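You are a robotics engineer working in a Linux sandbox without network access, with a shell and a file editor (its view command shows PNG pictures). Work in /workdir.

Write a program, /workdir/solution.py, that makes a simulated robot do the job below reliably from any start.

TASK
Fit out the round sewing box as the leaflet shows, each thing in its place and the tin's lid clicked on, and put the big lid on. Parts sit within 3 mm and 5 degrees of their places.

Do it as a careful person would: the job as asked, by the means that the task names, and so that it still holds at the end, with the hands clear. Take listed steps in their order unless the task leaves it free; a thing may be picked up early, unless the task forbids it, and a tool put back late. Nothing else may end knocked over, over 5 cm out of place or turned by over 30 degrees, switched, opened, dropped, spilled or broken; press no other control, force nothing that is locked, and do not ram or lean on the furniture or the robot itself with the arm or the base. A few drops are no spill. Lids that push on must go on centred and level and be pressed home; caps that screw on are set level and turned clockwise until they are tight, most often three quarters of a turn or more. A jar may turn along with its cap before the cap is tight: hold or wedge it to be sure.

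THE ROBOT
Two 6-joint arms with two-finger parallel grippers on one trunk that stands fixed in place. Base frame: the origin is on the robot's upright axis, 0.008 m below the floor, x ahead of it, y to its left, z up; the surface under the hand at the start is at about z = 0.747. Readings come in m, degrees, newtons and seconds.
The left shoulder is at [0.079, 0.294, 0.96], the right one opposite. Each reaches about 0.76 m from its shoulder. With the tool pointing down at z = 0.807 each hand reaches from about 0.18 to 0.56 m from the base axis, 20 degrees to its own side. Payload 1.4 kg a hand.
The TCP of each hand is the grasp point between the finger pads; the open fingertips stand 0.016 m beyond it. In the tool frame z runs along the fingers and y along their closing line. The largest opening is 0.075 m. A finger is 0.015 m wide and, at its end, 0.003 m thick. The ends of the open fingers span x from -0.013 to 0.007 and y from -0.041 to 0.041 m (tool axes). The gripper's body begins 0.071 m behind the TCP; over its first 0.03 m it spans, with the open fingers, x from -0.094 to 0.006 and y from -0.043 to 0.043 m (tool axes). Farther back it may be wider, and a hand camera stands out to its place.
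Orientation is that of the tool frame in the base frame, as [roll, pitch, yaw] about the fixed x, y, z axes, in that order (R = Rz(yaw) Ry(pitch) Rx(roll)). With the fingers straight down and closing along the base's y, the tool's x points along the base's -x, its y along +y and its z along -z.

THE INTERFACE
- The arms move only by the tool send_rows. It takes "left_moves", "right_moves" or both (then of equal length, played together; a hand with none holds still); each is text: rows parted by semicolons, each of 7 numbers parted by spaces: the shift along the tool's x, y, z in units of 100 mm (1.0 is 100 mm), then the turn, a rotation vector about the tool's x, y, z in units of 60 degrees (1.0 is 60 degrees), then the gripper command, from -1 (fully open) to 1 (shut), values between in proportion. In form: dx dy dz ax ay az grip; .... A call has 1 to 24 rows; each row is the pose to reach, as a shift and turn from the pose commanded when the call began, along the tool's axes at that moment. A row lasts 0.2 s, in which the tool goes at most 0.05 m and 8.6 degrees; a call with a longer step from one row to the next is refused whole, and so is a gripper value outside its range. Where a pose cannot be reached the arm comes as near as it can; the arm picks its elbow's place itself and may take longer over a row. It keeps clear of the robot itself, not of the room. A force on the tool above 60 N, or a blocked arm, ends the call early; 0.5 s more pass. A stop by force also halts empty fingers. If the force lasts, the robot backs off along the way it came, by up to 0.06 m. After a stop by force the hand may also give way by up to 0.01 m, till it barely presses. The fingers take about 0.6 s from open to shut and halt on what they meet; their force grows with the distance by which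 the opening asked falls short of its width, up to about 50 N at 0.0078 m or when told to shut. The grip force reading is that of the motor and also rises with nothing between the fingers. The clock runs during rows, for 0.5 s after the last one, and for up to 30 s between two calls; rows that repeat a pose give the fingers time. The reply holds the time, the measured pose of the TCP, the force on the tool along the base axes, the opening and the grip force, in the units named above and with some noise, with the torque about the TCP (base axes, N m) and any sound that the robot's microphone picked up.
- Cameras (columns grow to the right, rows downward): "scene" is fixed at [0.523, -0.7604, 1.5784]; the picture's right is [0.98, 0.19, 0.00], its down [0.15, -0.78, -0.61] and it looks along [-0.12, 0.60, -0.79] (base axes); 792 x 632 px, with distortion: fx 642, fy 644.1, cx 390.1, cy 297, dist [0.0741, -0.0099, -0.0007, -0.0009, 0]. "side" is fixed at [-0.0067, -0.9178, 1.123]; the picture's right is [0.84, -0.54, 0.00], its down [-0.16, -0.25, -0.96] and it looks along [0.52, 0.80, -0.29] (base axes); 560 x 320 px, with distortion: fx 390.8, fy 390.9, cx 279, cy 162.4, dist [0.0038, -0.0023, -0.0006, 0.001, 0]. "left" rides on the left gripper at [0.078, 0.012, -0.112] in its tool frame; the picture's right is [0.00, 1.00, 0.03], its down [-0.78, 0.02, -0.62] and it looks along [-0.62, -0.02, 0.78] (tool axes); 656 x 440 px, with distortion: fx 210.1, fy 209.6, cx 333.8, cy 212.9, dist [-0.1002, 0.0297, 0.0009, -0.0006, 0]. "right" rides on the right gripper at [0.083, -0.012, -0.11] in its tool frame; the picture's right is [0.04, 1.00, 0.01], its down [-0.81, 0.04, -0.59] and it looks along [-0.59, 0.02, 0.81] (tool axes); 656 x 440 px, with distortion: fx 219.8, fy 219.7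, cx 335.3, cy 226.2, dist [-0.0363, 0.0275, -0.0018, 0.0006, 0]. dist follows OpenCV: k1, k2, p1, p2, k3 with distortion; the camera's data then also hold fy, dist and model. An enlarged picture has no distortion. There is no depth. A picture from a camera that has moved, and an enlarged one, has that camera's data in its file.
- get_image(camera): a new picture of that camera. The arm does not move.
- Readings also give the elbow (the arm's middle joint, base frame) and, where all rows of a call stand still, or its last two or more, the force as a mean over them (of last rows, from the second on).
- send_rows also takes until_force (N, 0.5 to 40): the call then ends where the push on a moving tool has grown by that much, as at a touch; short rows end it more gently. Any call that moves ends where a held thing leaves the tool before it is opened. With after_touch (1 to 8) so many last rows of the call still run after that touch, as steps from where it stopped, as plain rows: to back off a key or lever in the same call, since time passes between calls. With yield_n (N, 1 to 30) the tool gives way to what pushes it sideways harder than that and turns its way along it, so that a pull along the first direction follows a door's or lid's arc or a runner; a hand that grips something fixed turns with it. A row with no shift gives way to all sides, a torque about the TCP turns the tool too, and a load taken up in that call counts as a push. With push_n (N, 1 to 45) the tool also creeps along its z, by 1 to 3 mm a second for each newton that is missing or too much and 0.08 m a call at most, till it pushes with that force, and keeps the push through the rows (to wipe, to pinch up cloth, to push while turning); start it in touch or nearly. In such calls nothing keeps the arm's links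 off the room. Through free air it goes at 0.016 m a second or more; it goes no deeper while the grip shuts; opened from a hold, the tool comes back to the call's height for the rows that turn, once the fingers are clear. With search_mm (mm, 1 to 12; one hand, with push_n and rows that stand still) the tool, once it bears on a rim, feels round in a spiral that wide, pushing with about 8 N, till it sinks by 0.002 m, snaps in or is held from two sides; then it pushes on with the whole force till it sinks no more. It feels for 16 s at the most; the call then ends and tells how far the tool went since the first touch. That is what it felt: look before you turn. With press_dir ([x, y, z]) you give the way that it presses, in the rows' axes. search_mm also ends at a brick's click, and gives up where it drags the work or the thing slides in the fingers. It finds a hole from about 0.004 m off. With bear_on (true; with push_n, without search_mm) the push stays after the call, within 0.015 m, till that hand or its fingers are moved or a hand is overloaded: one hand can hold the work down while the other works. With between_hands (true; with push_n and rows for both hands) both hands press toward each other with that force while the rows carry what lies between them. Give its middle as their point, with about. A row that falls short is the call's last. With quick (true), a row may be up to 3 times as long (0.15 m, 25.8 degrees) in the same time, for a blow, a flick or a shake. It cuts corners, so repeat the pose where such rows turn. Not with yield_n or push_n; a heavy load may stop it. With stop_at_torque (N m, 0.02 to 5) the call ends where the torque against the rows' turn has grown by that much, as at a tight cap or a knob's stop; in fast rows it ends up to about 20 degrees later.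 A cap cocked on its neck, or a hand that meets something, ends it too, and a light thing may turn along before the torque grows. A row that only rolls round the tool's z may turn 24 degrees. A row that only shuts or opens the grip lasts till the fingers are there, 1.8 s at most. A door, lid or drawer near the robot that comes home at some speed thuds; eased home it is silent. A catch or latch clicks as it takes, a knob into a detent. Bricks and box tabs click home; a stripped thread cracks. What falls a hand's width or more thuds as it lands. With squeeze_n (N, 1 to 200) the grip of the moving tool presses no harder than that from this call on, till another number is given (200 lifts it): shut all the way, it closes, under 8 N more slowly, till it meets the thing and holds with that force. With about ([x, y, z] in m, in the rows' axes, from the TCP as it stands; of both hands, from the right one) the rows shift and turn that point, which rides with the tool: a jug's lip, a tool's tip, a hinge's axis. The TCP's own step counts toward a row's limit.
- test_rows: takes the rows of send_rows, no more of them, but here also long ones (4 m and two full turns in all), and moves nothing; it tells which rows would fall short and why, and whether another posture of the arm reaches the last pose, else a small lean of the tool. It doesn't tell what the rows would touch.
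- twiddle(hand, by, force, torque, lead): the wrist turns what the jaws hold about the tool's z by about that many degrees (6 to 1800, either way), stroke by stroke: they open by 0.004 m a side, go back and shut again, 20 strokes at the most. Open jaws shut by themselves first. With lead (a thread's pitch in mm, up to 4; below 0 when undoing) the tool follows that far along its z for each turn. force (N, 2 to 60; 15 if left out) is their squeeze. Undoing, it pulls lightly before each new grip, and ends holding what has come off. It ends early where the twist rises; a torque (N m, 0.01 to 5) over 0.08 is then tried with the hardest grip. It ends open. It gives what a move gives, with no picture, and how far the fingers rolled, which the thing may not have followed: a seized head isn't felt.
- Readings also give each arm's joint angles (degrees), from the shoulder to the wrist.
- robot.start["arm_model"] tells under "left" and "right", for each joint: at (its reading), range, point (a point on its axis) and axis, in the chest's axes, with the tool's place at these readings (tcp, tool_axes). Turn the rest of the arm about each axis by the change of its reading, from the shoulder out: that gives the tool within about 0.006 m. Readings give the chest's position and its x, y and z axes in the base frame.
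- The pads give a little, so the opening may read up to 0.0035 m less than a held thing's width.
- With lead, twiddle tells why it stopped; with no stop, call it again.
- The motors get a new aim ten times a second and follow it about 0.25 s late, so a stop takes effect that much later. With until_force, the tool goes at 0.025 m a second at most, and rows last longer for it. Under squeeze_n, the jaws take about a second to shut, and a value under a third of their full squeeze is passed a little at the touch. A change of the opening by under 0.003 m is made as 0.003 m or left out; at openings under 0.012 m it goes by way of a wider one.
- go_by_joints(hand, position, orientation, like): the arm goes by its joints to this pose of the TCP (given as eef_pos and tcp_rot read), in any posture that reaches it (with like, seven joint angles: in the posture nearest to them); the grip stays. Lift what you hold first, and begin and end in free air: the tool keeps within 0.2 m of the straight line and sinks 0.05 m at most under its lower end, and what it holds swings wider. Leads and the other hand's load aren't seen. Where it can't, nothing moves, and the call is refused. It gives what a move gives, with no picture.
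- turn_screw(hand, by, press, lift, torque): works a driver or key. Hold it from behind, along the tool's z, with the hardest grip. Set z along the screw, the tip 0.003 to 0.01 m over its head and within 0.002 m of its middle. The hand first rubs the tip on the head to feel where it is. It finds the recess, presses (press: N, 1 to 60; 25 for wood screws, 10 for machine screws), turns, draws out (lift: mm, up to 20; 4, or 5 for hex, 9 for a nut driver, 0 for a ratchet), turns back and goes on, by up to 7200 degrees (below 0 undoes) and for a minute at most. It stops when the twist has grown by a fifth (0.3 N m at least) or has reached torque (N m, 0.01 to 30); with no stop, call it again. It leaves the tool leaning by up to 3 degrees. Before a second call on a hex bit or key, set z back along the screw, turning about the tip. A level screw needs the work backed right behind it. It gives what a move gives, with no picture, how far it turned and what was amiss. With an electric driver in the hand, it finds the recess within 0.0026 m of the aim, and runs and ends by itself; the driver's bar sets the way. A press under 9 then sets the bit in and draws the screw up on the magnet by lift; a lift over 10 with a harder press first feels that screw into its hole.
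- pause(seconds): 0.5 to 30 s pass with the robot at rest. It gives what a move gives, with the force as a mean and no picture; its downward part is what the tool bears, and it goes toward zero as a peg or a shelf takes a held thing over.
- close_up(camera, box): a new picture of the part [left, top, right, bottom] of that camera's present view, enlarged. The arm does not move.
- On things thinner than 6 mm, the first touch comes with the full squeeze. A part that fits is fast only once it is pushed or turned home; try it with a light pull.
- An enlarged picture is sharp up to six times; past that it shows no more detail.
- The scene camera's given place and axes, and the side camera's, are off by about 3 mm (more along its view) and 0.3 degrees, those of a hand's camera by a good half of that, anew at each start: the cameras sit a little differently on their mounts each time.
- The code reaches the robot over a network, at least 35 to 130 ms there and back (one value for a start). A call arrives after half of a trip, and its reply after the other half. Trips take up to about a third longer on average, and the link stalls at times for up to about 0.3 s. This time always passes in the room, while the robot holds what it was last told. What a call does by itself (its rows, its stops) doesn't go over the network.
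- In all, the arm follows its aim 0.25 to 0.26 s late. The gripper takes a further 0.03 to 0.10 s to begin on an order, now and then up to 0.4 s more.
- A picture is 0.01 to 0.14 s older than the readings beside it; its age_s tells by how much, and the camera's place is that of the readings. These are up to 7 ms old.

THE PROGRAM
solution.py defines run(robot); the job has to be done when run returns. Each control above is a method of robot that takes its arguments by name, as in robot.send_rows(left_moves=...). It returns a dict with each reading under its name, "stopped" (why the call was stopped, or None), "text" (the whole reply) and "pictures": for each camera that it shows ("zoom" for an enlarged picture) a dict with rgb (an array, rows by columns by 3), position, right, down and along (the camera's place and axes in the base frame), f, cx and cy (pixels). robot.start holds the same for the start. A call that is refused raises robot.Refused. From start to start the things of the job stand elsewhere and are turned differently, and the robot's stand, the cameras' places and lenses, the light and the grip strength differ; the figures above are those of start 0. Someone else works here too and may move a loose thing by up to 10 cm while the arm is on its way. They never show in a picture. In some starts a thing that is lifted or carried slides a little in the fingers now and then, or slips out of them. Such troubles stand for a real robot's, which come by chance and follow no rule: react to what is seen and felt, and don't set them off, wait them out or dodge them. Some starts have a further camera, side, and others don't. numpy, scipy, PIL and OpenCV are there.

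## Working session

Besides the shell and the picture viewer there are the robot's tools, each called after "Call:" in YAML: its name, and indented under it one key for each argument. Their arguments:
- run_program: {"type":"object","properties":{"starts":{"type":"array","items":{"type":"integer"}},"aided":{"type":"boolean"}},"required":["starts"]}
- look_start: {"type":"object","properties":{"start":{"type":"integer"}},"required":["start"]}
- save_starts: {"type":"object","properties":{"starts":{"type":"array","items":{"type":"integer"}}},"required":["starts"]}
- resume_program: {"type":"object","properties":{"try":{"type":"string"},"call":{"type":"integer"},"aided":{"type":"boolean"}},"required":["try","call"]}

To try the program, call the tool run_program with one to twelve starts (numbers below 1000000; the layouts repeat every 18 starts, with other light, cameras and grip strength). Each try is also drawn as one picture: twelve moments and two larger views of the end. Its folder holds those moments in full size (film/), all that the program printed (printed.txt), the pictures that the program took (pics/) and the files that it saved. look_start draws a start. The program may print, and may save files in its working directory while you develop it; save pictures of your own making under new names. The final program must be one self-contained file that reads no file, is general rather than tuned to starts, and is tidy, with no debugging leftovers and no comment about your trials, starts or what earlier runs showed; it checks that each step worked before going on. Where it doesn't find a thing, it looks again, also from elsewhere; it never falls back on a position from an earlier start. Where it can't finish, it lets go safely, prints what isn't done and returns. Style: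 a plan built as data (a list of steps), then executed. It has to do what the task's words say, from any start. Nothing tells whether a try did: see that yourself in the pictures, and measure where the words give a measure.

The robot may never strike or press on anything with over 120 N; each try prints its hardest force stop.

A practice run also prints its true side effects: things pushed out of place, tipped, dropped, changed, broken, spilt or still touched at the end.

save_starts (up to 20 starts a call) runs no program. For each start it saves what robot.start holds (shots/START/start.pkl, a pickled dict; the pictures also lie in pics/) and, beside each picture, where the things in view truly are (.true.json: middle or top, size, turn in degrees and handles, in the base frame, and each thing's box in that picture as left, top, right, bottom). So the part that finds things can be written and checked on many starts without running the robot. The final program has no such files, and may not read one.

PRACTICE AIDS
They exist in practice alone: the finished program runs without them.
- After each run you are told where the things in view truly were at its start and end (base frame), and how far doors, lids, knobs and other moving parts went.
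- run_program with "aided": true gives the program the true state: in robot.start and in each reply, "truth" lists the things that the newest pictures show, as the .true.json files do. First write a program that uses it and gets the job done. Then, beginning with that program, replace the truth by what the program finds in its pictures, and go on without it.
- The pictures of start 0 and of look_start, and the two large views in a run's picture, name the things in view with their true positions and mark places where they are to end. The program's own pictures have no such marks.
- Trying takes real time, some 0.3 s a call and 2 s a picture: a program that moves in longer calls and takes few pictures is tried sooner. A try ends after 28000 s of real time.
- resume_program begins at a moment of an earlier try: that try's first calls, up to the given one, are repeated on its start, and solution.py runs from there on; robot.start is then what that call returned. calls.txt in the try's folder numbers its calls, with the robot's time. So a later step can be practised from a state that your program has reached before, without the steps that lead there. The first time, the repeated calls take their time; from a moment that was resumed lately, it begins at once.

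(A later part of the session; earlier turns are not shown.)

```bash
cd /workdir && cat src/c_shapes.py src/d_chain.py src/e_things.py
```

```text
# ---------------------------------------------------------------- the kit (millimetres)
# The box's frame has its origin under its middle, x toward the pegs and y to the left.

FLOOR, RIM = 6, 52
PEGS = [71 * heading(angle * DEG)[:2] for angle in (72, 45, 18, -18, -45, -72)]
STUBS = [79 * heading(angle * DEG)[:2] for angle in (104, 166)]
CUSHION_RING = 54 * heading(135 * DEG)[:2]
TIN_RING = 60 * heading(225 * DEG)[:2]
BOARD = np.array([[-135, -430], [185, 430]]) * MM
BOARD_THICKNESS = 12 * MM


def box_shape():
    solids = [Tube(109.5, 0, RIM, 106), Tube(109.5, 0, FLOOR)]
    edges = [circle(109.5, RIM, 100, lighter=-1), circle(106, RIM, 100, lighter=1), circle(109.5, 0, 50),
             flanks((109.5, 0), (109.5, RIM), 5), circle(106, FLOOR, 70, lighter=-1)]
    for at, inner in ((CUSHION_RING, 21.8), (TIN_RING, 24.8)):
        solids.append(Tube(inner + 3.8, FLOOR, 11.9, inner, at))
        edges += [circle(inner + 3.8, FLOOR, 36, at, 1, 1), circle(inner + 3.8, 12.7, 36, at, 1, -1),
                  circle(inner, FLOOR, 36, at, -1, -1), circle(inner, 11.8, 36, at, -1, 1)]
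    for at, radius, top in [(at, 2.75, 25) for at in PEGS] + [(at, 5.2, 17) for at in STUBS]:
        solids.append(Tube(radius, FLOOR, top, 0, at))
        edges += [flanks((radius, FLOOR), (radius, top), 4, at), circle(radius, FLOOR, 8, at, 1, 1),
                  circle(radius, top, 8, at, -1, 1)]
    for quarter, side in itertools.product(range(4), (1, -1)):
        axes = turn(UP * quarter * np.pi / 2) * [1, side, 1]
        solids.append(Hull(axes @ corner for corner in itertools.product((98, 106), (2.3, 7.45), (FLOOR, 40))))
        edges += [line(axes @ (98, y, FLOOR), axes @ (98, y, 38), 4) for y in (2.3, 7.45)]
        edges.append(line(axes @ (98, 7.45, 42), axes @ (105, 7.45, 42), 2))
    return Shape(110 * MM, RIM * MM, solids, edges)


def divider_shape(notch_foot, notch_top):
    web = (0, notch_foot) if notch_foot else (notch_top, 36)
    solids = [block(xs, (-2, 2), (0, 36)) for xs in ((-105, -2.4), (2.4, 105))] + [block((-3, 3), (-2, 2), web)]
    edges, patches = [], []
    for end, side in itertools.product((1, -1), repeat=2):
        edges += [line((6 * end, 2 * side, 36), (104 * end, 2 * side, 36), 16),
                  line((6 * end, 2 * side, 0), (102 * end, 2 * side, 0), 12),
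                  line((105 * end, 2 * side, 3), (105 * end, 2 * side, 35), 8),
                  line((2.4 * end, 2 * side, notch_foot + 3), (2.4 * end, 2 * side, notch_top - 3), 3),
                  line((105 * end, 0, 36), (105 * end, 1.2 * side, 36), 3),
                  line((105 * end, 0, 0), (105 * end, 1.2 * side, 0), 3)]
        patches += [line((8 * end, y * side, z), (100 * end, y * side, z), 5) for y, z in ((2, 27), (2, 17), (0.5, 36))]
    return Shape(105 * MM, 36 * MM, solids, edges, patches)


BOX = box_shape()
CREAM_DIVIDER = divider_shape(18, 36)
TEAL_DIVIDER = divider_shape(0, 18)
REEL = Shape(13 * MM, 36 * MM, [Tube(13, 0, 3), Tube(13, 33, 36), Tube(12.2, 0, 36)],
             [circle(13, 36, 48), circle(3.5, 36, 16, lighter=1), circle(13, 33.2, 20),
              circle(13, 0, 48), circle(3.5, 0, 16, lighter=1), flanks((12.2, 4), (12.2, 32), 10)],
             [circle(8.5, 36, 16), circle(8.5, 0, 16), circle(12.2, 24, 12)])
THIMBLE = Shape(9 * MM, 22 * MM, [Tube(9, 0, 2), Tube(7.6, 0, 18), Tube(6.7, 0, 20), Tube(5.8, 0, 21.6)],
                [*map(from_above, (circle(9.2, 2.2, 30, lighter=-1), circle(8.55, 2.7, 20, lighter=1))),
                 circle(9, 0, 20), circle(7.6, 0, 24, lighter=1), flanks((8.5, 3), (7.8, 17.5), 8),
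                 flanks((7.8, 17.5), (5.95, 21.6), 2), circle(5.95, 21.6, 30)],
                [circle(3, 21.6, 12), facing(8.4, 4, 17, 6), circle(5, 0, 4)])
CUSHION = Shape(21 * MM, 36 * MM, [Tube(21, 0, 19.7), Tube(18.5, 0, 25), Tube(15.5, 0, 30), Tube(10, 0, 34.5)],
                [circle(21, 0, 40), flanks((21, 0), (21, 19.7), 6), circle(21.1, 19.7, 48), circle(20.05, 20, 48),
                 dome(20.3, 20, 36.6, 50)],
                [circle(16, 30, 14), circle(6, 35, 6)])
TIN = Shape(24 * MM, 28 * MM, [Tube(24, 0, 19.7), Tube(22.25, 0, 27.8, 21.4), Tube(22, 0, 21.5)],
            [circle(24, 0, 48, lighter=1), flanks((24, 0), (24, 19.7), 8), circle(24, 19.7, 30),
             circle(22.25, 27.8, 48), circle(21.4, 21.6, 40, lighter=-1)],
            [circle(24, 6, 20), circle(24, 15, 20)])
TIN_LID = Shape(24.5 * MM, 11.2 * MM, [Tube(24.45, 0, 10, 22.6), Tube(23.5, 8, 11.15)],
                [circle(24.45, 0, 48), flanks((24.45, 0), (24.45, 10), 3), circle(24.45, 10, 48),
                 circle(23.5, 11.15, 60), circle(22.6, 0, 48), circle(22.6, 8, 60)],
                [circle(15, 11.15, 12), circle(15, 8, 12), circle(24.45, 5, 24)])
BIG_LID = Shape(114 * MM, 40 * MM, [Tube(113.5, 0, 15), Tube(112, 0, 17), Tube(9, 0, 24), Tube(12.8, 23.7, 38.2)],
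                [circle(113.5, 0, 80), circle(112.2, 17, 100), circle(106.9, 17, 60, lighter=-1),
                 circle(105.5, 17, 60, lighter=1), flanks((13, 24), (13, 35), 5),
                 circle(12.8, 38.2, 20, lighter=-1, half=-1), circle(13, 23.7, 20, half=1)],
                [circle(97, 17, 24), circle(35, 17, 12)])
STANDS = Shape(0.43, 12 * MM, [block((x - 11, x + 11), (y + 2.5 * side, y + 12 * side), (0, 12))
                               for x in (-45, 95) for y in (345, 390) for side in (1, -1)])

# The leaflet's frame has its origin in the middle of its lower edge, z up the sheet and y to the left.
LEAFLET_LEAN = turn([0, 30 * DEG, 0])
LEAFLET_REELS = np.array([(0, -138.4, 220), (0, -149.6, 230.4), (0, -164.8, 235.2),
                          (0, 160, 149.6), (0, 148.4, 140), (0, 143.2, 127.6)]) * MM


def printed_circle(radius, y, z):
    out = heading(np.arange(32) * np.pi / 16)[:, ::-1]
    rows = samples(out * radius + [0, y, z], np.cross([1, 0, 0], out), out)
    return lambda eye: rows


LEAFLET = Shape(210 * MM, 301 * MM, [block((0, 3), (-210, 210), (0, 301))],
                [line((0, -210, z), (0, 210, z), 24) for z in (0, 301)]
                + [line((0, y, 0), (0, y, 301), 18) for y in (-210.5, 210.5)]
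                + [printed_circle(*disc) for disc in
                   ((34.4, -152, 46), (39, -50.8, 50.4), (30.8, 152, 217.6), (30.8, 50.8, 217.6))])


# ---------------------------------------------------------------- the robot (millimetres)

TRUNK = Shape(1.6, 1.6, [block((-100, 172), (-435, 435), (795, 852))])
CAMERA_CASE = np.array(list(itertools.product((-11, 0, 11), (-11, 0, 11), (-22, -2)))) * MM

# A finger's sections from its tip up: z, from x, to x, thickness.
FINGER = [(16.5, -4, 5, 2.5), (12, -9, 7, 3), (-1, -18, 7, 5.2), (-11, -25, 7, 6.7),
          (-30, -46, 7, 14.5), (-42, -70, 7, 22), (-47, -94, 8, 27), (-60, -94, 8, 27)]


def gripper_shape(width):
    solids = [block((-94, 8), (-45, 45), (-100, -58))]
    for side, part in itertools.product((1, -1), (FINGER[:4], FINGER[3:6], FINGER[5:])):
        solids.append(Hull((x, side * (width / MM / 2 + y), z) for z, back, front, thickness in part
                           for x in (back, front) for y in (0, thickness)))
    return Shape(0.15, 0.0, solids)


def camera_shape(mount):
    """A hand's camera and its boom, in the tool's frame."""
    case = apply(mount, CAMERA_CASE) / MM
    x, y, z = case.mean(0)
    return Shape(0.18, 0.0, [Hull(case), block((-20, x), (y - 8, y + 8), (z - 6, z + 4))])


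@functools.cache
def gripper_points(width):
    """Points all over the gripper."""
    points = list(itertools.product((-94, -70, -45, -20, 8), (-45, -20, 0, 20, 45), (-58, -100)))
    heights = np.array([16.5, 14, 12, 9, 6, 2, -2, -6, -11, -17, -23, -30, -36, -42, -47])
    for z, back, front, thickness in zip(*(np.interp(-heights, -np.array(FINGER)[:, 0], c) for c in zip(*FINGER))):
        across = width / MM / 2 + np.array([0, thickness / 2, thickness])
        points += itertools.product(np.linspace(back, front, 7), np.r_[across, -across], [z])
    return np.array(points, float) * MM


def finger_edges(width):
    lines = [((7, 2.8, 13), (7, 5.2, -1), 10, (0, 1, 0)), ((7, 6.3, -10), (7, 14.3, -30), 10, (0, 1, 0)),
             ((-8.9, 0, 10), (-30.1, 0, -20), 16, (0, -1, 0)), ((5, 0.4, 16.6), (5, 1.6, 16.6), 3, (0, 0, 1))]
    apart = np.array([0, width / MM / 2, 0])
    return Shape(0.12, 0.0, [block((-94, 8), (-45, 45), (-100, -58))],
                 [line((start + apart) * mirror, (end + apart) * mirror, count, mirror * lighter)
                  for start, end, count, lighter in lines for mirror in np.array([[1, 1, 1], [1, -1, 1]])])


# ---------------------------------------------------------------- the arms' kinematics and errors

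JOINTS = [0, 1, 3, 4, 5, 6]


class Chain:
    """One arm's joints, as robot.start describes them: a swivel, three pitch joints, a wrist's yaw and its roll."""

    SQUARE = np.radians([0, 0, 90, 0, 90, 0])

    def __init__(self, start, side):
        model = start["arm_model"][side]
        chest = pose(start["chest position"], np.array(start["chest axes"]).T)
        self.rest = np.radians(model["at"])[JOINTS]
        self.limits = np.radians(model["range"])[JOINTS].T
        self.points = apply(chest, np.array(model["point"])[JOINTS])
        self.axes = unit(np.array(model["axis"])[JOINTS] @ chest[:3, :3].T)
        self.tool = chest @ pose(model["tcp"], turn(turn_of(np.array(model["tool_axes"]).T)))
        self.base = self.points[0]
        self.square, rates, points = self.forward(self.SQUARE)
        self.senses = np.sign(rates[3:].sum(0))
        self.wrist = np.r_[points[4, :2], points[5, 2]]
        self.links = np.diff([*points[:4], self.wrist], axis=0) @ [1, 0, 1j]

    def forward(self, angles):
        """The tool's frame, its rates for each joint, and a point on each joint's axis."""
        frame, points, axes = np.eye(4), np.empty((6, 3)), np.empty((6, 3))
        for k, turned in enumerate(turn(self.axes * (angles - self.rest)[:, None])):
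            points[k], axes[k] = apply(frame, self.points[k]), frame[:3, :3] @ self.axes[k]
            frame = frame @ pose(self.points[k] - turned @ self.points[k], turned)
        frame = frame @ self.tool
        return frame, np.vstack([np.cross(axes, frame[:3, 3] - points).T, axes.T]), points

    def solve(self, frames):
        """The joint angles for the frames, elbow up, and the slack that they leave: the least of the degrees
        to a joint's limit and the millimetres to a stretched arm."""
        motions = frames @ inverse(self.square)
        wrists = motions[..., :3, :3] @ self.wrist + motions[..., :3, 3] - self.base
        swivel = np.arctan2(wrists[..., 1], wrists[..., 0])
        turns = turn(np.multiply.outer(-swivel, UP)) @ motions[..., :3, :3]
        pitch, yaw, roll = Rotation.from_matrix(turns).as_euler("YZX").T
        shoulder, upper, fore, last = self.links
        span = norm(wrists[..., :2]) + 1j * wrists[..., 2] - shoulder - last * np.exp(-1j * pitch)
        bend = np.arccos(np.clip((abs(span) ** 2 - abs(upper) ** 2 - abs(fore) ** 2) / abs(2 * upper * fore), -1, 1))
        elbow = bend - np.angle(upper / fore)
        lift = np.angle((upper + fore * np.exp(-1j * elbow)) / span)
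        angles = self.SQUARE + self.senses * np.stack([swivel, lift, elbow, pitch - lift - elbow, yaw, roll], -1)
        to_limit = np.minimum(angles - self.limits[0], self.limits[1] - angles).min(-1) / DEG
        return angles, np.minimum(to_limit, (abs(upper) + abs(fore) - abs(span)) / MM) - 2

    def drawn_in(self, frame):
        """The frame, or the next one toward the arm's base if it is too far."""
        inward = unit((self.base - frame[:3, 3]) * [1, 1, 0])
        frames = np.array([shifted(frame, inward * back) for back in np.arange(0, 0.12, 0.004)])
        return frames[np.argmax(self.solve(frames)[1] > 0)]


class PoseError:
    """How far a hand truly lies from its reading: a Gaussian process over the arm's posture."""

    SMOOTH = np.diag(leeway(1.5, 1.5, 0.3, 0.3)) ** 2
    PLAY = np.diag(leeway(0.4, 0.4, 0.1, 0.15)) ** 2
    SPAN = np.radians([40, 22, 22, 35, 30, 80])
    MASSES = np.array([0.5, 1.0, 0.5, 0.45, 0.4, 0.6])

    def __init__(self, chain):
        self.chain, self.sightings, self.weights = chain, [], None

    def effects(self, angles):
        """What offsets of the joints, their sag and offsets of the base and tool do to the hand."""
        frame, rates, points = self.chain.forward(angles)
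        masses = np.vstack([points[1:], apply(frame, [-0.044, 0, -0.09])])
        loads = np.array([9.8 * self.MASSES[k:] @ np.cross(UP, masses[k:] - points[k]) @ rates[3:, k]
                          for k in range(6)])
        of_base = np.eye(6)
        of_base[:3, 3:] = np.cross(np.eye(3), frame[:3, 3] - self.chain.base).T
        return np.hstack([rates * np.radians([0.7, 0.7, 0.7, 2, 2, 3]),
                          rates[:, 3:] * np.radians([0, 0, 0, 1.5, 1.5, 1.5])[:, None],
                          rates * loads * np.radians([0, 0.05, 0.1, 0.4, 1.3, 0.5]),
                          of_base @ leeway(7, 5, 0.4, 0.4),
                          np.vstack([frame[:3, :3] * 2 * MM, np.zeros((3, 3))])])

    def likeness(self, angles, effects):
        known = np.array([sighting[0] for sighting in self.sightings])
        apart = norm((angles - known) / self.SPAN)
        return (effects @ np.vstack([sighting[1] for sighting in self.sightings]).T
                + np.kron(np.exp(-0.5 * apart ** 2), np.diag(self.SMOOTH))
                + np.kron(np.exp(-1.5 * apart), np.diag(self.PLAY)))

    def learn(self, angles, error, doubt):
        others = [old for old in self.sightings if norm((old[0] - angles) / self.SPAN) > 0.12]
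        self.sightings = others[-70:] + [(angles, self.effects(angles), error, doubt)]
        gram = np.vstack([self.likeness(*sighting[:2]) for sighting in self.sightings])
        for k, sighting in enumerate(self.sightings):
            gram[6 * k:6 * k + 6, 6 * k:6 * k + 6] += sighting[3]
        self.weights = np.linalg.inv(gram)

    def predict(self, angles):
        """The error as a twist, and its covariance."""
        effects = self.effects(angles)
        doubt = effects @ effects.T + np.diag(self.SMOOTH + self.PLAY)
        if not self.sightings:
            return np.zeros(6), doubt
        likeness = self.likeness(angles, effects)
        gain = likeness @ self.weights
        return gain @ np.concatenate([sighting[2] for sighting in self.sightings]), doubt - gain @ likeness.T + np.diag(self.PLAY)


# ---------------------------------------------------------------- the things of the job

@dataclass(eq=False)
class Kind:
    """How a sort of thing is handled; lengths in millimetres."""
    shape: Shape
    width: float  # between the pads
    tips: tuple  # heights of the fingertips over its foot, the better first
    gate: float  # the height over its seat at which it begins to go in
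    leans: tuple  # the degrees by which it may lie tipped after a fall
    squeeze: float = 25
    offsets: tuple = (0,)  # how far ahead of its middle it may be held, the better first
    round: bool = True

    @property
    def large(self):
        return self.shape.radius > 0.05


ALONG_DIVIDER = (-30, -50, 30, -70)
KINDS = {
    "cream divider": Kind(CREAM_DIVIDER, 4, (16, 22), 46, (90, -90), 45, ALONG_DIVIDER, False),
    "teal divider": Kind(TEAL_DIVIDER, 4, (16, 22), 46, (90, -90), 45, ALONG_DIVIDER, False),
    "reel": Kind(REEL, 26, (18, 23, 27), 20, (90, 60, 30), 25, (0, 4)),
    "thimble": Kind(THIMBLE, 16.5, (7, 11, 13), 13, (93, 180, 60, 30, 125), 18, (0, 4)),
    "pincushion": Kind(CUSHION, 42, (10, 12), 7, (90, 25, 55, 130, 180)),
    "tin": Kind(TIN, 48, (10, 12), 7, (90, 20, 45, 180)),
    "tin lid": Kind(TIN_LID, 49, (2.5,), 8, (20, 40, 60, 85, 180)),
    "big lid": Kind(BIG_LID, 26, (22,), 12, (12,), 45),
}
REEL_HUES = {"red reel": 0, "orange reel": 33, "yellow reel": 54,
             "green reel": 112, "blue reel": -148, "purple reel": -84}
COLOURS = {
    "big lid": Colour((-190, -125), (0.03, 0.3)),
    "teal divider": Colour((160, 192), (0.4, 1.0)),
    "cream divider": Colour((30, 80), (0.05, 0.3)),
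    "tin": Colour((-30, 70), (0.0, 0.45)),
    "pincushion": Colour((-35, 3), (0.3, 0.8)),
    "tin lid": Colour((42, 58), (0.65, 2.2)),
    **dict.fromkeys(("red reel", "orange reel", "yellow reel"), Colour((-14, 66), (0.45, 2.0))),
    "green reel": Colour((95, 150), (0.22, 2.0)),
    "blue reel": Colour((-168, -132), (0.3, 2.0)),
    "purple reel": Colour((-104, -68), (0.24, 2.0)),
    "thimble": Colour((-180, 180), (0.0, 0.16)),
}


@dataclass(eq=False)
class Thing(Body):
    """A part of the kit; its frame is None while it isn't known where it is."""
    name: str
    kind: Kind
    colour: Colour
    tint: np.ndarray = None
    fitted: bool = False
    clicked: bool = False
    last_seen: np.ndarray = None
    ruled_out: list = field(default_factory=list)

    @property
    def fallen(self):
        return tilt_of(self.frame) > 20 * DEG

    def leeway(self, shift, height, lean=0.0, spin=1.5):
        if self.fallen:
            return leeway(shift, height, 2, 3)
        return leeway(shift, height, lean, 0 if self.kind.round else spin)

    def frames_alike(self):
        """Its frame and, for a reel, the one that stands it on its other end."""
        flip = pose(UP * self.shape.height, turn([0, np.pi, 0]))
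        return [self.frame] + [self.frame @ flip] * (self.shape is REEL)

    def rests(self, lean, level):
        """The frames in which it can lie at that level, tipped by so many degrees."""
        if self.kind.round:
            tip, yaws = turn([0, lean * DEG, 0]), range(0, 360, 15) if lean % 180 else (0,)
        else:
            tip, yaws = turn([lean * DEG, 0, 0]), range(-90, 90, 4)
        height = level - Body(self.shape, pose(axes=tip)).lowest
        return [pose(UP * height, turn(UP * yaw * DEG) @ tip) for yaw in yaws]

    def lose(self, looked=False):
        """Forget where it is; if that place was looked at, it is suspect from now on."""
        self.ruled_out += [self.middle] * looked
        self.last_seen = self.middle if self.last_seen is None else self.last_seen
        self.frame, self.fitted = None, False


def new_thing(name):
    kind = KINDS["reel" if name in REEL_HUES else name]
    return Thing(kind.shape, None, name, kind, COLOURS[name])


def by_hue(tints, names):
    """Which of the named reels these tints belong to, and the worst mismatch in degrees."""
    hues = np.degrees(np.arctan2(*np.transpose(tints)[::-1]))
    apart = np.abs(wrap(hues[:, None] - [REEL_HUES[name] for name in names], 360))
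    rows, columns = linear_sum_assignment(apart ** 2)
    return [names[column] for column in columns], apart[rows, columns].max()


def belief(view, thing, found, others):
    """How well a fit bears out, by its edges and its colour, that this is the thing: 0 to 1."""
    body = Body(thing.shape, found.frame)
    tints = tints_of(view, body, others)
    colour = thing.colour.likeness(tints).mean() if len(tints) else 0.0
    return found.all_round * (0.4 + 0.6 * min(1, 1.3 * colour)) * min(1, 0.5 + found.seen / len(body.outline(view.eye)))
```

```bash
cd /workdir && cat src/f_hand.py src/h_plan.py
```

```text
# ---------------------------------------------------------------- cameras and hands

WIDEST = 0.075
PINCH = np.array([-3, 0, 9]) * MM
ROW_UNITS = np.repeat([0.1, 60 * DEG], 3)


class Setback(Exception):
    """Something went wrong that another attempt may mend."""


class Impasse(Exception):
    """The job can't go on."""


def tool_axes(yaw, tilt):
    """Fingers down, leaning by the tilt toward the heading yaw; the camera is behind them."""
    return turn(UP * yaw) @ turn([0, -tilt, 0]) @ np.diag([-1.0, 1, -1])


def round_about(body, margin):
    """Points that enclose a body, for framing a picture of it."""
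    points = apply(body.frame, body.shape.skin[::3])
    return (points[:, None] + margin * np.r_[np.eye(3), -np.eye(3)]).reshape(-1, 3)


class Camera:
    def __init__(self, robot, name):
        self.robot, self.name = robot, name
        self.model = View(robot.start["pictures"][name])
        self.given, self.correction = self.model.frame, np.eye(4)
        self.cast = colour_cast(self.model)

    def shoot(self, points=None):
        """A picture, enlarged to the part that shows the points if there are any."""
        self.model.frame = self.correction @ self.given
        size = self.model.size
        if points is not None:
            pixels = self.model.project(points).clip(0, size)
            half = size / 2 * max(1 / 6, (np.ptp(pixels, axis=0) / size).max())
            if half[0] < 0.45 * size[0]:
                middle = np.clip((pixels.min(0) + pixels.max(0)) / 2, half, size - half)
                reply = self.robot.close_up(camera=self.name, box=[int(v) for v in (*middle - half, *middle + half)])
                return View(reply["pictures"]["zoom"], self.correction, self.cast)
        return View(self.robot.get_image(camera=self.name)["pictures"][self.name], self.correction, self.cast)


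class Hand:
    """One arm. Its frame is where the tool truly is; its reading and command are in the robot's own terms."""

    def __init__(self, robot, side):
        self.robot, self.side = robot, side
        self.chain = Chain(robot.start, side)
        self.error = PoseError(self.chain)
        self.camera = Camera(robot, side)
        self.fingers, self.opening, self.clicks = np.eye(4), WIDEST, 0
        self.load = self.hold = self.post = None
        self.take_in(robot.start)
        self.command, self.trim = self.reading, np.zeros(6)
        self.mount = inverse(self.reading) @ self.camera.given
        self.boom = camera_shape(self.mount)

    def take_in(self, reply):
        place, turned, angles, self.width, self.force = (
            reply[f"{self.side}_{name}"] for name in ("eef_pos", "tcp_rot", "joint angles", "gripper_width", "ft_force"))
        self.reading = pose(place, Rotation.from_euler("xyz", turned, degrees=True).as_matrix())
        self.angles = np.radians(angles)[JOINTS]
        self.frame = twisted(self.reading, self.error.predict(self.angles)[0])
        self.clicks += any(sound in reply["text"].partition("heard:")[2] for sound in ("snap", "click"))
        if self.load:
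            self.load.frame = self.frame @ self.hold

    def learn(self, frame, doubt):
        self.error.learn(self.angles, twist_between(self.reading, frame), doubt)
        self.frame = twisted(self.reading, self.error.predict(self.angles)[0])
        if self.load:
            self.load.frame = self.frame @ self.hold

    def doubt(self):
        """How far the hand may be from its frame, as twists."""
        return 1.5 * np.linalg.cholesky(self.error.predict(self.angles)[1]).T

    def shoot(self, points=None):
        self.camera.given = self.reading @ self.mount
        self.camera.correction = self.frame @ inverse(self.reading @ self.fingers)
        return self.camera.shoot(points)

    def bodies(self):
        """The gripper, its camera and the arm's links, as they stand in a camera's way."""
        _, rates, (_, shoulder, elbow, wrist, motor, _) = self.chain.forward(self.angles)
        crook = elbow + 0.23 * np.cross(wrist - elbow, rates[3:, 2])
        joints = [shoulder, elbow, crook, wrist, motor, apply(self.frame, [-0.044, 0, -0.13])]
        bodies = [Body(gripper_shape(self.width), self.frame), Body(self.boom, self.frame @ inverse(self.fingers))]
        for start, end in zip(joints, joints[1:]):
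            length, along = norm(end - start) + 0.07, unit(end - start)
            frame = pose(start - 0.035 * along, turn(unit(np.cross(UP, along)) * np.arccos(along[2])))
            bodies.append(Body(Shape(0.044, length, [Tube(44, 0, length / MM)]), frame))
        return bodies

    def points(self, opening):
        """Points all over the gripper and its camera, and the extra room that each is to keep."""
        points = np.vstack([gripper_points(opening), apply(self.mount, CAMERA_CASE)])
        return points, 0.05 * np.maximum(norm(points) - 0.02, 0)

    def holds(self, thing):
        """Whether the fingers stand as far apart as the thing is wide."""
        return -min(5, 0.9 * thing.kind.width) < self.width / MM - thing.kind.width < 3

    def check_load(self):
        if self.load and not self.holds(self.load):
            thing, self.load = self.load, None
            thing.lose()
            raise Setback(f"the {thing.name} slipped out of the fingers")

    def play(self, commands, **options):
        """Send the commands as rows; the reason why they were stopped, if they were."""
        grip = 1 - 2 * self.opening / WIDEST
        for first in range(0, len(commands), 24):
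            part = commands[first:first + 24]
            rows = [[*twist_between(np.eye(4), inverse(self.command) @ frame) / ROW_UNITS, grip] for frame in part]
            text = "; ".join(" ".join(f"{value:.5f}" for value in row) for row in rows)
            reply = self.robot.send_rows(**{f"{self.side}_moves": text}, **options)
            self.take_in(reply)
            self.command = part[-1]
            if reply["stopped"] or "out of reach" in reply["text"]:
                self.command, self.trim = self.reading, np.zeros(6)
                return reply["stopped"] or "out of reach"
        return None

    def follow(self, commands):
        rows = []
        for start, end in zip([self.command] + commands, commands + commands[-1:]):
            way = twist_between(start, end)
            count = int(max(norm(way[:3]) / 0.048, norm(way[3:]) / (8.3 * DEG))) + 1
            rows += [twisted(start, way * (k + 1) / count) for k in range(count)]
        reason = self.play(rows)
        if reason and self.load:
            self.play([self.command] * 4)
        self.check_load()
        if reason:
            raise Setback(f"the {self.side} arm stopped: {reason}")

    def slack(self, frame):
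        return self.chain.solve(self.reading_at(frame))[1]

    def reading_at(self, frame):
        """What the arm will read when the tool truly is at the frame."""
        reading = frame
        for _ in range(2):
            reading = twisted(frame, -self.error.predict(self.chain.solve(reading)[0])[0])
        return reading

    def glide(self, frame, pace=0.02):
        """Go straight to the frame, by at most that many metres a row."""
        way = twist_between(self.command, twisted(self.reading_at(frame), self.trim))
        count = max(norm(way[:3]) / pace, norm(way[3:]) / (6 * DEG))
        self.follow([twisted(self.command, way * part) for part in eased(count)])

    def steer(self, frame, gain=0.5, level=False):
        """Aim off, from now on, by a part of what the tool misses the frame by."""
        miss = twist_between(self.frame, frame) * [1, 1, not level, 1, 1, 1]
        limit = np.diag(leeway(5, 10, 2, 2))
        self.trim = np.clip(self.trim + gain * miss, -limit, limit)

    def settle(self, frame, within, points=(PINCH,)):
        """Glide to the frame and mend the aim till those points of the tool are over their places."""
        for _ in range(4):
            self.glide(frame)
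            if norm((apply(self.frame, points) - apply(frame, points)) * [1, 1, 0.4]).max() < within:
                return
            self.steer(frame)

    def travel(self, frame):
        """Swing round the arm's base to the frame, never lower than the lower end."""
        ends = [self.command, self.reading_at(frame)]
        places = np.array([end[:3, 3] - self.chain.base for end in ends])
        bearings = np.arctan2(places[:, 1], places[:, 0])
        yaws = bearings + wrap(np.array([np.arctan2(-end[0, 1], end[1, 1]) for end in ends]) - bearings)
        polar = np.c_[bearings, norm(places[:, :2]), places[:, 2], yaws]
        change = polar[1] - polar[0]
        lean = turn_of(turn(-UP * change[3]) @ ends[1][:3, :3] @ ends[0][:3, :3].T)
        length = norm(change[:3] * [polar[:, 1].max(), 1, 1])
        commands = []
        for part in eased(max(length / 0.04, np.hypot(change[3], norm(lean)) / (7.5 * DEG))):
            bearing, reach, z, _ = polar[0] + part * change
            commands.append(pose(self.chain.base + reach * heading(bearing) + UP * z,
                                 turn(UP * part * change[3]) @ turn(part * lean) @ ends[0][:3, :3]))
        self.post, self.trim = None, np.zeros(6)
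        self.follow([self.chain.drawn_in(command) for command in commands])

    def open(self, opening):
        self.opening = min(opening, WIDEST)
        self.play([self.command] * 3)

    def shut(self, squeeze):
        self.opening = 0.0
        self.play([self.command] * 6, squeeze_n=squeeze)

    def park(self):
        """Swing out to the side, where the arm hides nothing and leaves the other one room."""
        if self.post != "parked":
            bearing = 85 * DEG * np.sign(self.chain.base[1])
            self.travel(pose(self.chain.base + 0.32 * heading(bearing) + UP * 0.04, tool_axes(bearing, 0)))
            self.post = "parked"

    def look_on(self, point):
        """Stand off to the side, with the point in the camera's sight."""
        outward = np.sign(self.chain.base[1])
        for bearing in outward * np.arange(0, 90, 5) * DEG:
            place = (self.chain.base + 0.33 * heading(bearing)) * [1, 1, 0] + UP * (point[2] + 0.19)
            way = (point - place)[:2]
            if norm(way) > 0.32:
                break
        yaw = bearing + np.clip(np.arctan2(way[1], way[0]) + outward * 20 * DEG - bearing, -80 * DEG, 80 * DEG)
        self.travel(pose(place, tool_axes(yaw, 40 * DEG)))
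        self.post = "looking on"


def eased(count):
    """Parts of a way, starting and ending gently, in steps of at most 1 / count."""
    speeds = [1.0]
    while sum(speeds) < count * max(speeds):
        length = len(speeds) + 1
        speeds = [min(k + 1, length - k, 3) for k in range(length)]
    return np.cumsum(speeds) / sum(speeds)


# ---------------------------------------------------------------- choosing how to take hold

TILTS = (0, 8, 14, 20, 24, 27, 30, 34, 38, 42, 46, 50)
WIDE_TILTS = (-30, -24, -16, -8, 0, 14, 27, 38, 44, 50)
SPINS = np.array([upright((0, 0, 0), yaw * DEG) for yaw in range(0, 360, 10)])
PICK_GAP, RELEASE_GAP = 5.5 * MM, 2.5 * MM
HOPELESS = 50.0


@dataclass
class Move:
    """Taking a thing somewhere. The grasp is the tool's frame in the thing's. The thing is let go at the
    release and comes to lie at the rest, both in the frame of the base."""
    cost: float
    hand: Hand = None
    grasp: np.ndarray = None
    base: Body = None
    release: np.ndarray = None
    rest: np.ndarray = None
    gate: float = 0

    @property
    def target(self):
        return self.base.frame @ self.release


def opening_for(thing, gap):
    return max(thing.kind.width * MM + 2 * gap, 14 * MM)


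def grasp_at(tilt, tip, offset=0):
    """The tool's frame over a thing's foot, with the lowest corner of the fingers that high."""
    axes = tool_axes(0, tilt * DEG)
    lowest = ((np.array([[5, 0, 16.5], [-4, 0, 16.5]]) * MM - PINCH) @ axes[2]).min()
    return pose([offset * MM, 0, tip * MM - lowest], axes) @ pose(-PINCH)


def strain(slack):
    return 4 * (np.maximum(20 - slack, 0) / 20) ** 3 + 99 * (slack < 0)


def best_stance(bench, hand, thing, frame, grasp, opening, bound=HOPELESS, spins=None):
    """The cost of having the grasp on the thing at that frame, and the spin of the frame that makes it least.
    What counts is the arm's reach, the room round the gripper and the camera's sight of the thing."""
    if spins is None:
        spins = SPINS if thing.kind.round else SPINS[::len(SPINS) // 2]
    tools = frame @ spins @ grasp
    way = unit((frame[:3, 3] - hand.chain.base) * [1, 1, 0])
    aside = np.arccos(np.clip(np.cross(tools[:, :3, 1], UP) @ way, -1, 1))
    slack = np.minimum(hand.chain.solve(tools)[1], hand.chain.solve(shifted(tools, UP * CARRY))[1])
    costs = 0.15 * aside ** 2 + 99 * (aside > 125 * DEG)
    keep = costs + strain(slack + 12) < bound
    best = bound, None
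    if not keep.any():
        return best
    spins, tools, costs = spins[keep], tools[keep], costs[keep]
    points, extra = hand.points(opening)
    points = points @ tools[:, :3, :3].transpose(0, 2, 1) + tools[:, None, :3, 3]
    near = [body for body in bench.obstacles(thing) if norm(body.middle - frame[:3, 3]) < body.extent + 0.2]
    room = np.min([body.distance(points, 0.02) for body in near], 0)
    over_ground = points[..., 2] - min(frame[2, 3], bench.level) + 4 * MM - extra
    room = (np.minimum(room, over_ground) - extra).min(1) / MM
    costs += (np.maximum(6 - room, 0) / 4) ** 2 + 3 * np.maximum(0.5 - room, 0) + 0.3 * np.exp(-np.maximum(room, 0) / 8)
    marks = apply(frame, np.outer([0.4, 0.7, 1, 1.3], UP * thing.shape.height))
    for k in np.argsort(costs):
        if costs[k] >= best[0]:
            break
        cost = costs[k] + strain(hand.slack(tools[k])) + strain(hand.slack(shifted(tools[k], UP * CARRY)) + 3)
        if cost < best[0]:
            cost += 1.5 * np.any([body.hides(marks, (tools[k] @ hand.mount)[:3, 3], 0) for body in near], 0).mean()
        if cost < best[0]:
            best = cost, spins[k]
    return best


def best_move(bench, thing, start, base, place, bound=HOPELESS):
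    """The cheapest way for one of the hands to take the upright thing from the start to the place on the base."""
    kind, best = thing.kind, Move(bound)
    options = [(((tilt - 14) / 30) ** 2 + 0.3 * kind.tips.index(tip) ** 2 + 0.3 * kind.offsets.index(offset),
                tilt, tip, offset) for tilt, tip, offset in itertools.product(TILTS, kind.tips, kind.offsets)]
    for (cost, *option), hand in itertools.product(sorted(options), bench.hands):
        if cost >= best.cost:
            break
        grasp = grasp_at(*option)
        picking, first = best_stance(bench, hand, thing, start, grasp, opening_for(thing, PICK_GAP), best.cost - cost)
        if first is None:
            continue
        cost += picking
        placing, last = best_stance(bench, hand, thing, base.frame @ place, grasp, opening_for(thing, RELEASE_GAP),
                                    best.cost - cost)
        if last is not None:
            release = place @ last @ inverse(first)
            best = Move(cost + placing, hand, first @ grasp, base, release, release)
    return best


def free_spots(bench, thing, hands, count):
    """Frames on the board at which the thing can be set down, those with room and in easy reach of the hands first."""
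    grid = np.mgrid[BOARD[0, 0]:BOARD[1, 0]:0.015, BOARD[0, 1]:BOARD[1, 1]:0.015, 0:1].reshape(3, -1).T
    places = apply(bench.board.frame, grid)
    along = [0] if thing.kind.round else np.linspace(-1, 1, 15) * thing.shape.radius
    girth = thing.shape.radius if thing.kind.round else 0
    feet = places[:, None] + np.outer(along, bench.board.frame[:3, 0]) + UP * 5 * MM
    room = np.min([body.distance(feet) for body in bench.obstacles(thing)], (0, 2)) - girth
    good = (room > 6 * MM) & bench.on_board(feet[:, 0], girth + 0.01) & bench.on_board(feet[:, -1], girth + 0.01)
    stretch = np.max([abs(norm((places - hand.chain.base)[:, :2]) - 0.39) for hand in hands], 0)
    costs = np.maximum(stretch, 0.035 * len(hands)) - 3.5 * np.minimum(room, 0.035) - 0.5 * np.minimum(room, 0.09)
    chosen = []
    for place in grid[good][np.argsort(costs[good])]:
        if len(chosen) < count and all(norm(place - other) > 0.04 + 0.01 * len(chosen) for other in chosen):
            chosen.append(place)
    return [pose(place) for place in chosen]


def best_release(bench, hand, thing, grasp, spots, bound=HOPELESS):
    """The cheapest way to set down a thing that is held by the grasp: upright or leaning so little that it
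    rocks onto its foot, or else on its side."""
    def leaning(lean):
        if abs(lean) < 45:
            return tipped(lean * DEG, thing.shape.radius) @ squared
        body = Body(thing.shape, tipped(lean * DEG, 0) @ squared)
        return shifted(body.frame, -np.r_[body.middle[:2], body.lowest])

    squared = upright((0, 0, 0), np.arctan2(grasp[0, 1], grasp[1, 1]))
    slant = np.arctan2(-grasp[2, 0], -grasp[2, 2]) / DEG
    best = Move(bound)
    for rest, rock in [(0, 0)] if thing.kind.large else itertools.product((0, 90, -90), (0, 8, -8, 14, -14, 20, -20)):
        cost = abs(rest) / 9 + (rock / 12) ** 2
        for spot in spots if -35 < wrap(slant - rest - rock, 360) < 58 else ():
            frame, opening = bench.board.frame @ spot, opening_for(thing, RELEASE_GAP)
            placing, spin = best_stance(bench, hand, thing, frame, leaning(rest + rock) @ grasp, opening, best.cost - cost)
            if rest and spin is not None:
                from_its_top = grasp_at(-24 if rest > 0 else 44, 4)
                placing += best_stance(bench, hand, thing, frame, from_its_top, opening, spins=spin[None])[0]
            if spin is not None and cost + placing < best.cost:
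                best = Move(cost + placing, hand, grasp, bench.board,
                            spot @ spin @ leaning(rest + rock), spot @ spin @ leaning(rest))
    return best


def righting_move(bench, thing):
    """The cheapest way to take up a fallen thing and stand it on a free spot, or at least lay it there."""
    best, best_frame = Move(HOPELESS), thing.frame
    spots = {hand: free_spots(bench, thing, [hand], 5) for hand in bench.hands}
    for frame, hand, tilt in itertools.product(thing.frames_alike(), bench.hands, WIDE_TILTS):
        held, axis = apply(frame, UP * (thing.kind.tips[0] + 4) * MM), frame[:3, 2]
        under = upright([*held[:2], thing.lowest], np.arctan2(axis[1], axis[0]))
        over = grasp_at(tilt, max((held[2] - thing.lowest) / MM - 7, 2))
        for spin in SPINS[::3] if axis[2] < -0.95 else SPINS[::len(SPINS) // 2]:
            picking, found = best_stance(bench, hand, thing, under, over, opening_for(thing, PICK_GAP), best.cost, spin[None])
            if found is not None:
                grasp = inverse(frame) @ under @ spin @ over
                move = best_release(bench, hand, thing, grasp, spots[hand], best.cost - picking)
                if move.hand:
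                    move.cost += picking
                    best, best_frame = move, frame
    thing.frame = best_frame
    return best


def relay_move(bench, thing, base, seat):
    """The move to the seat or, where neither hand can do that well, to a spot where the other one takes over."""
    best = best_move(bench, thing, thing.frame, base, seat)
    best.gate, total = thing.kind.gate, best.cost - 2.5
    for spot in free_spots(bench, thing, bench.hands, 4) if total > 0 else ():
        onward = best_move(bench, thing, bench.board.frame @ spot, base, seat, total)
        first = best_move(bench, thing, thing.frame, bench.board, spot, total - onward.cost)
        if first.hand:
            best, total = first, first.cost + onward.cost
    return best


def next_move(bench, thing, base, seat):
    move = righting_move(bench, thing) if thing.fallen else relay_move(bench, thing, base, seat)
    if move.hand is None:
        raise Impasse(f"neither hand can take the {thing.name} to its place")
    return move
```

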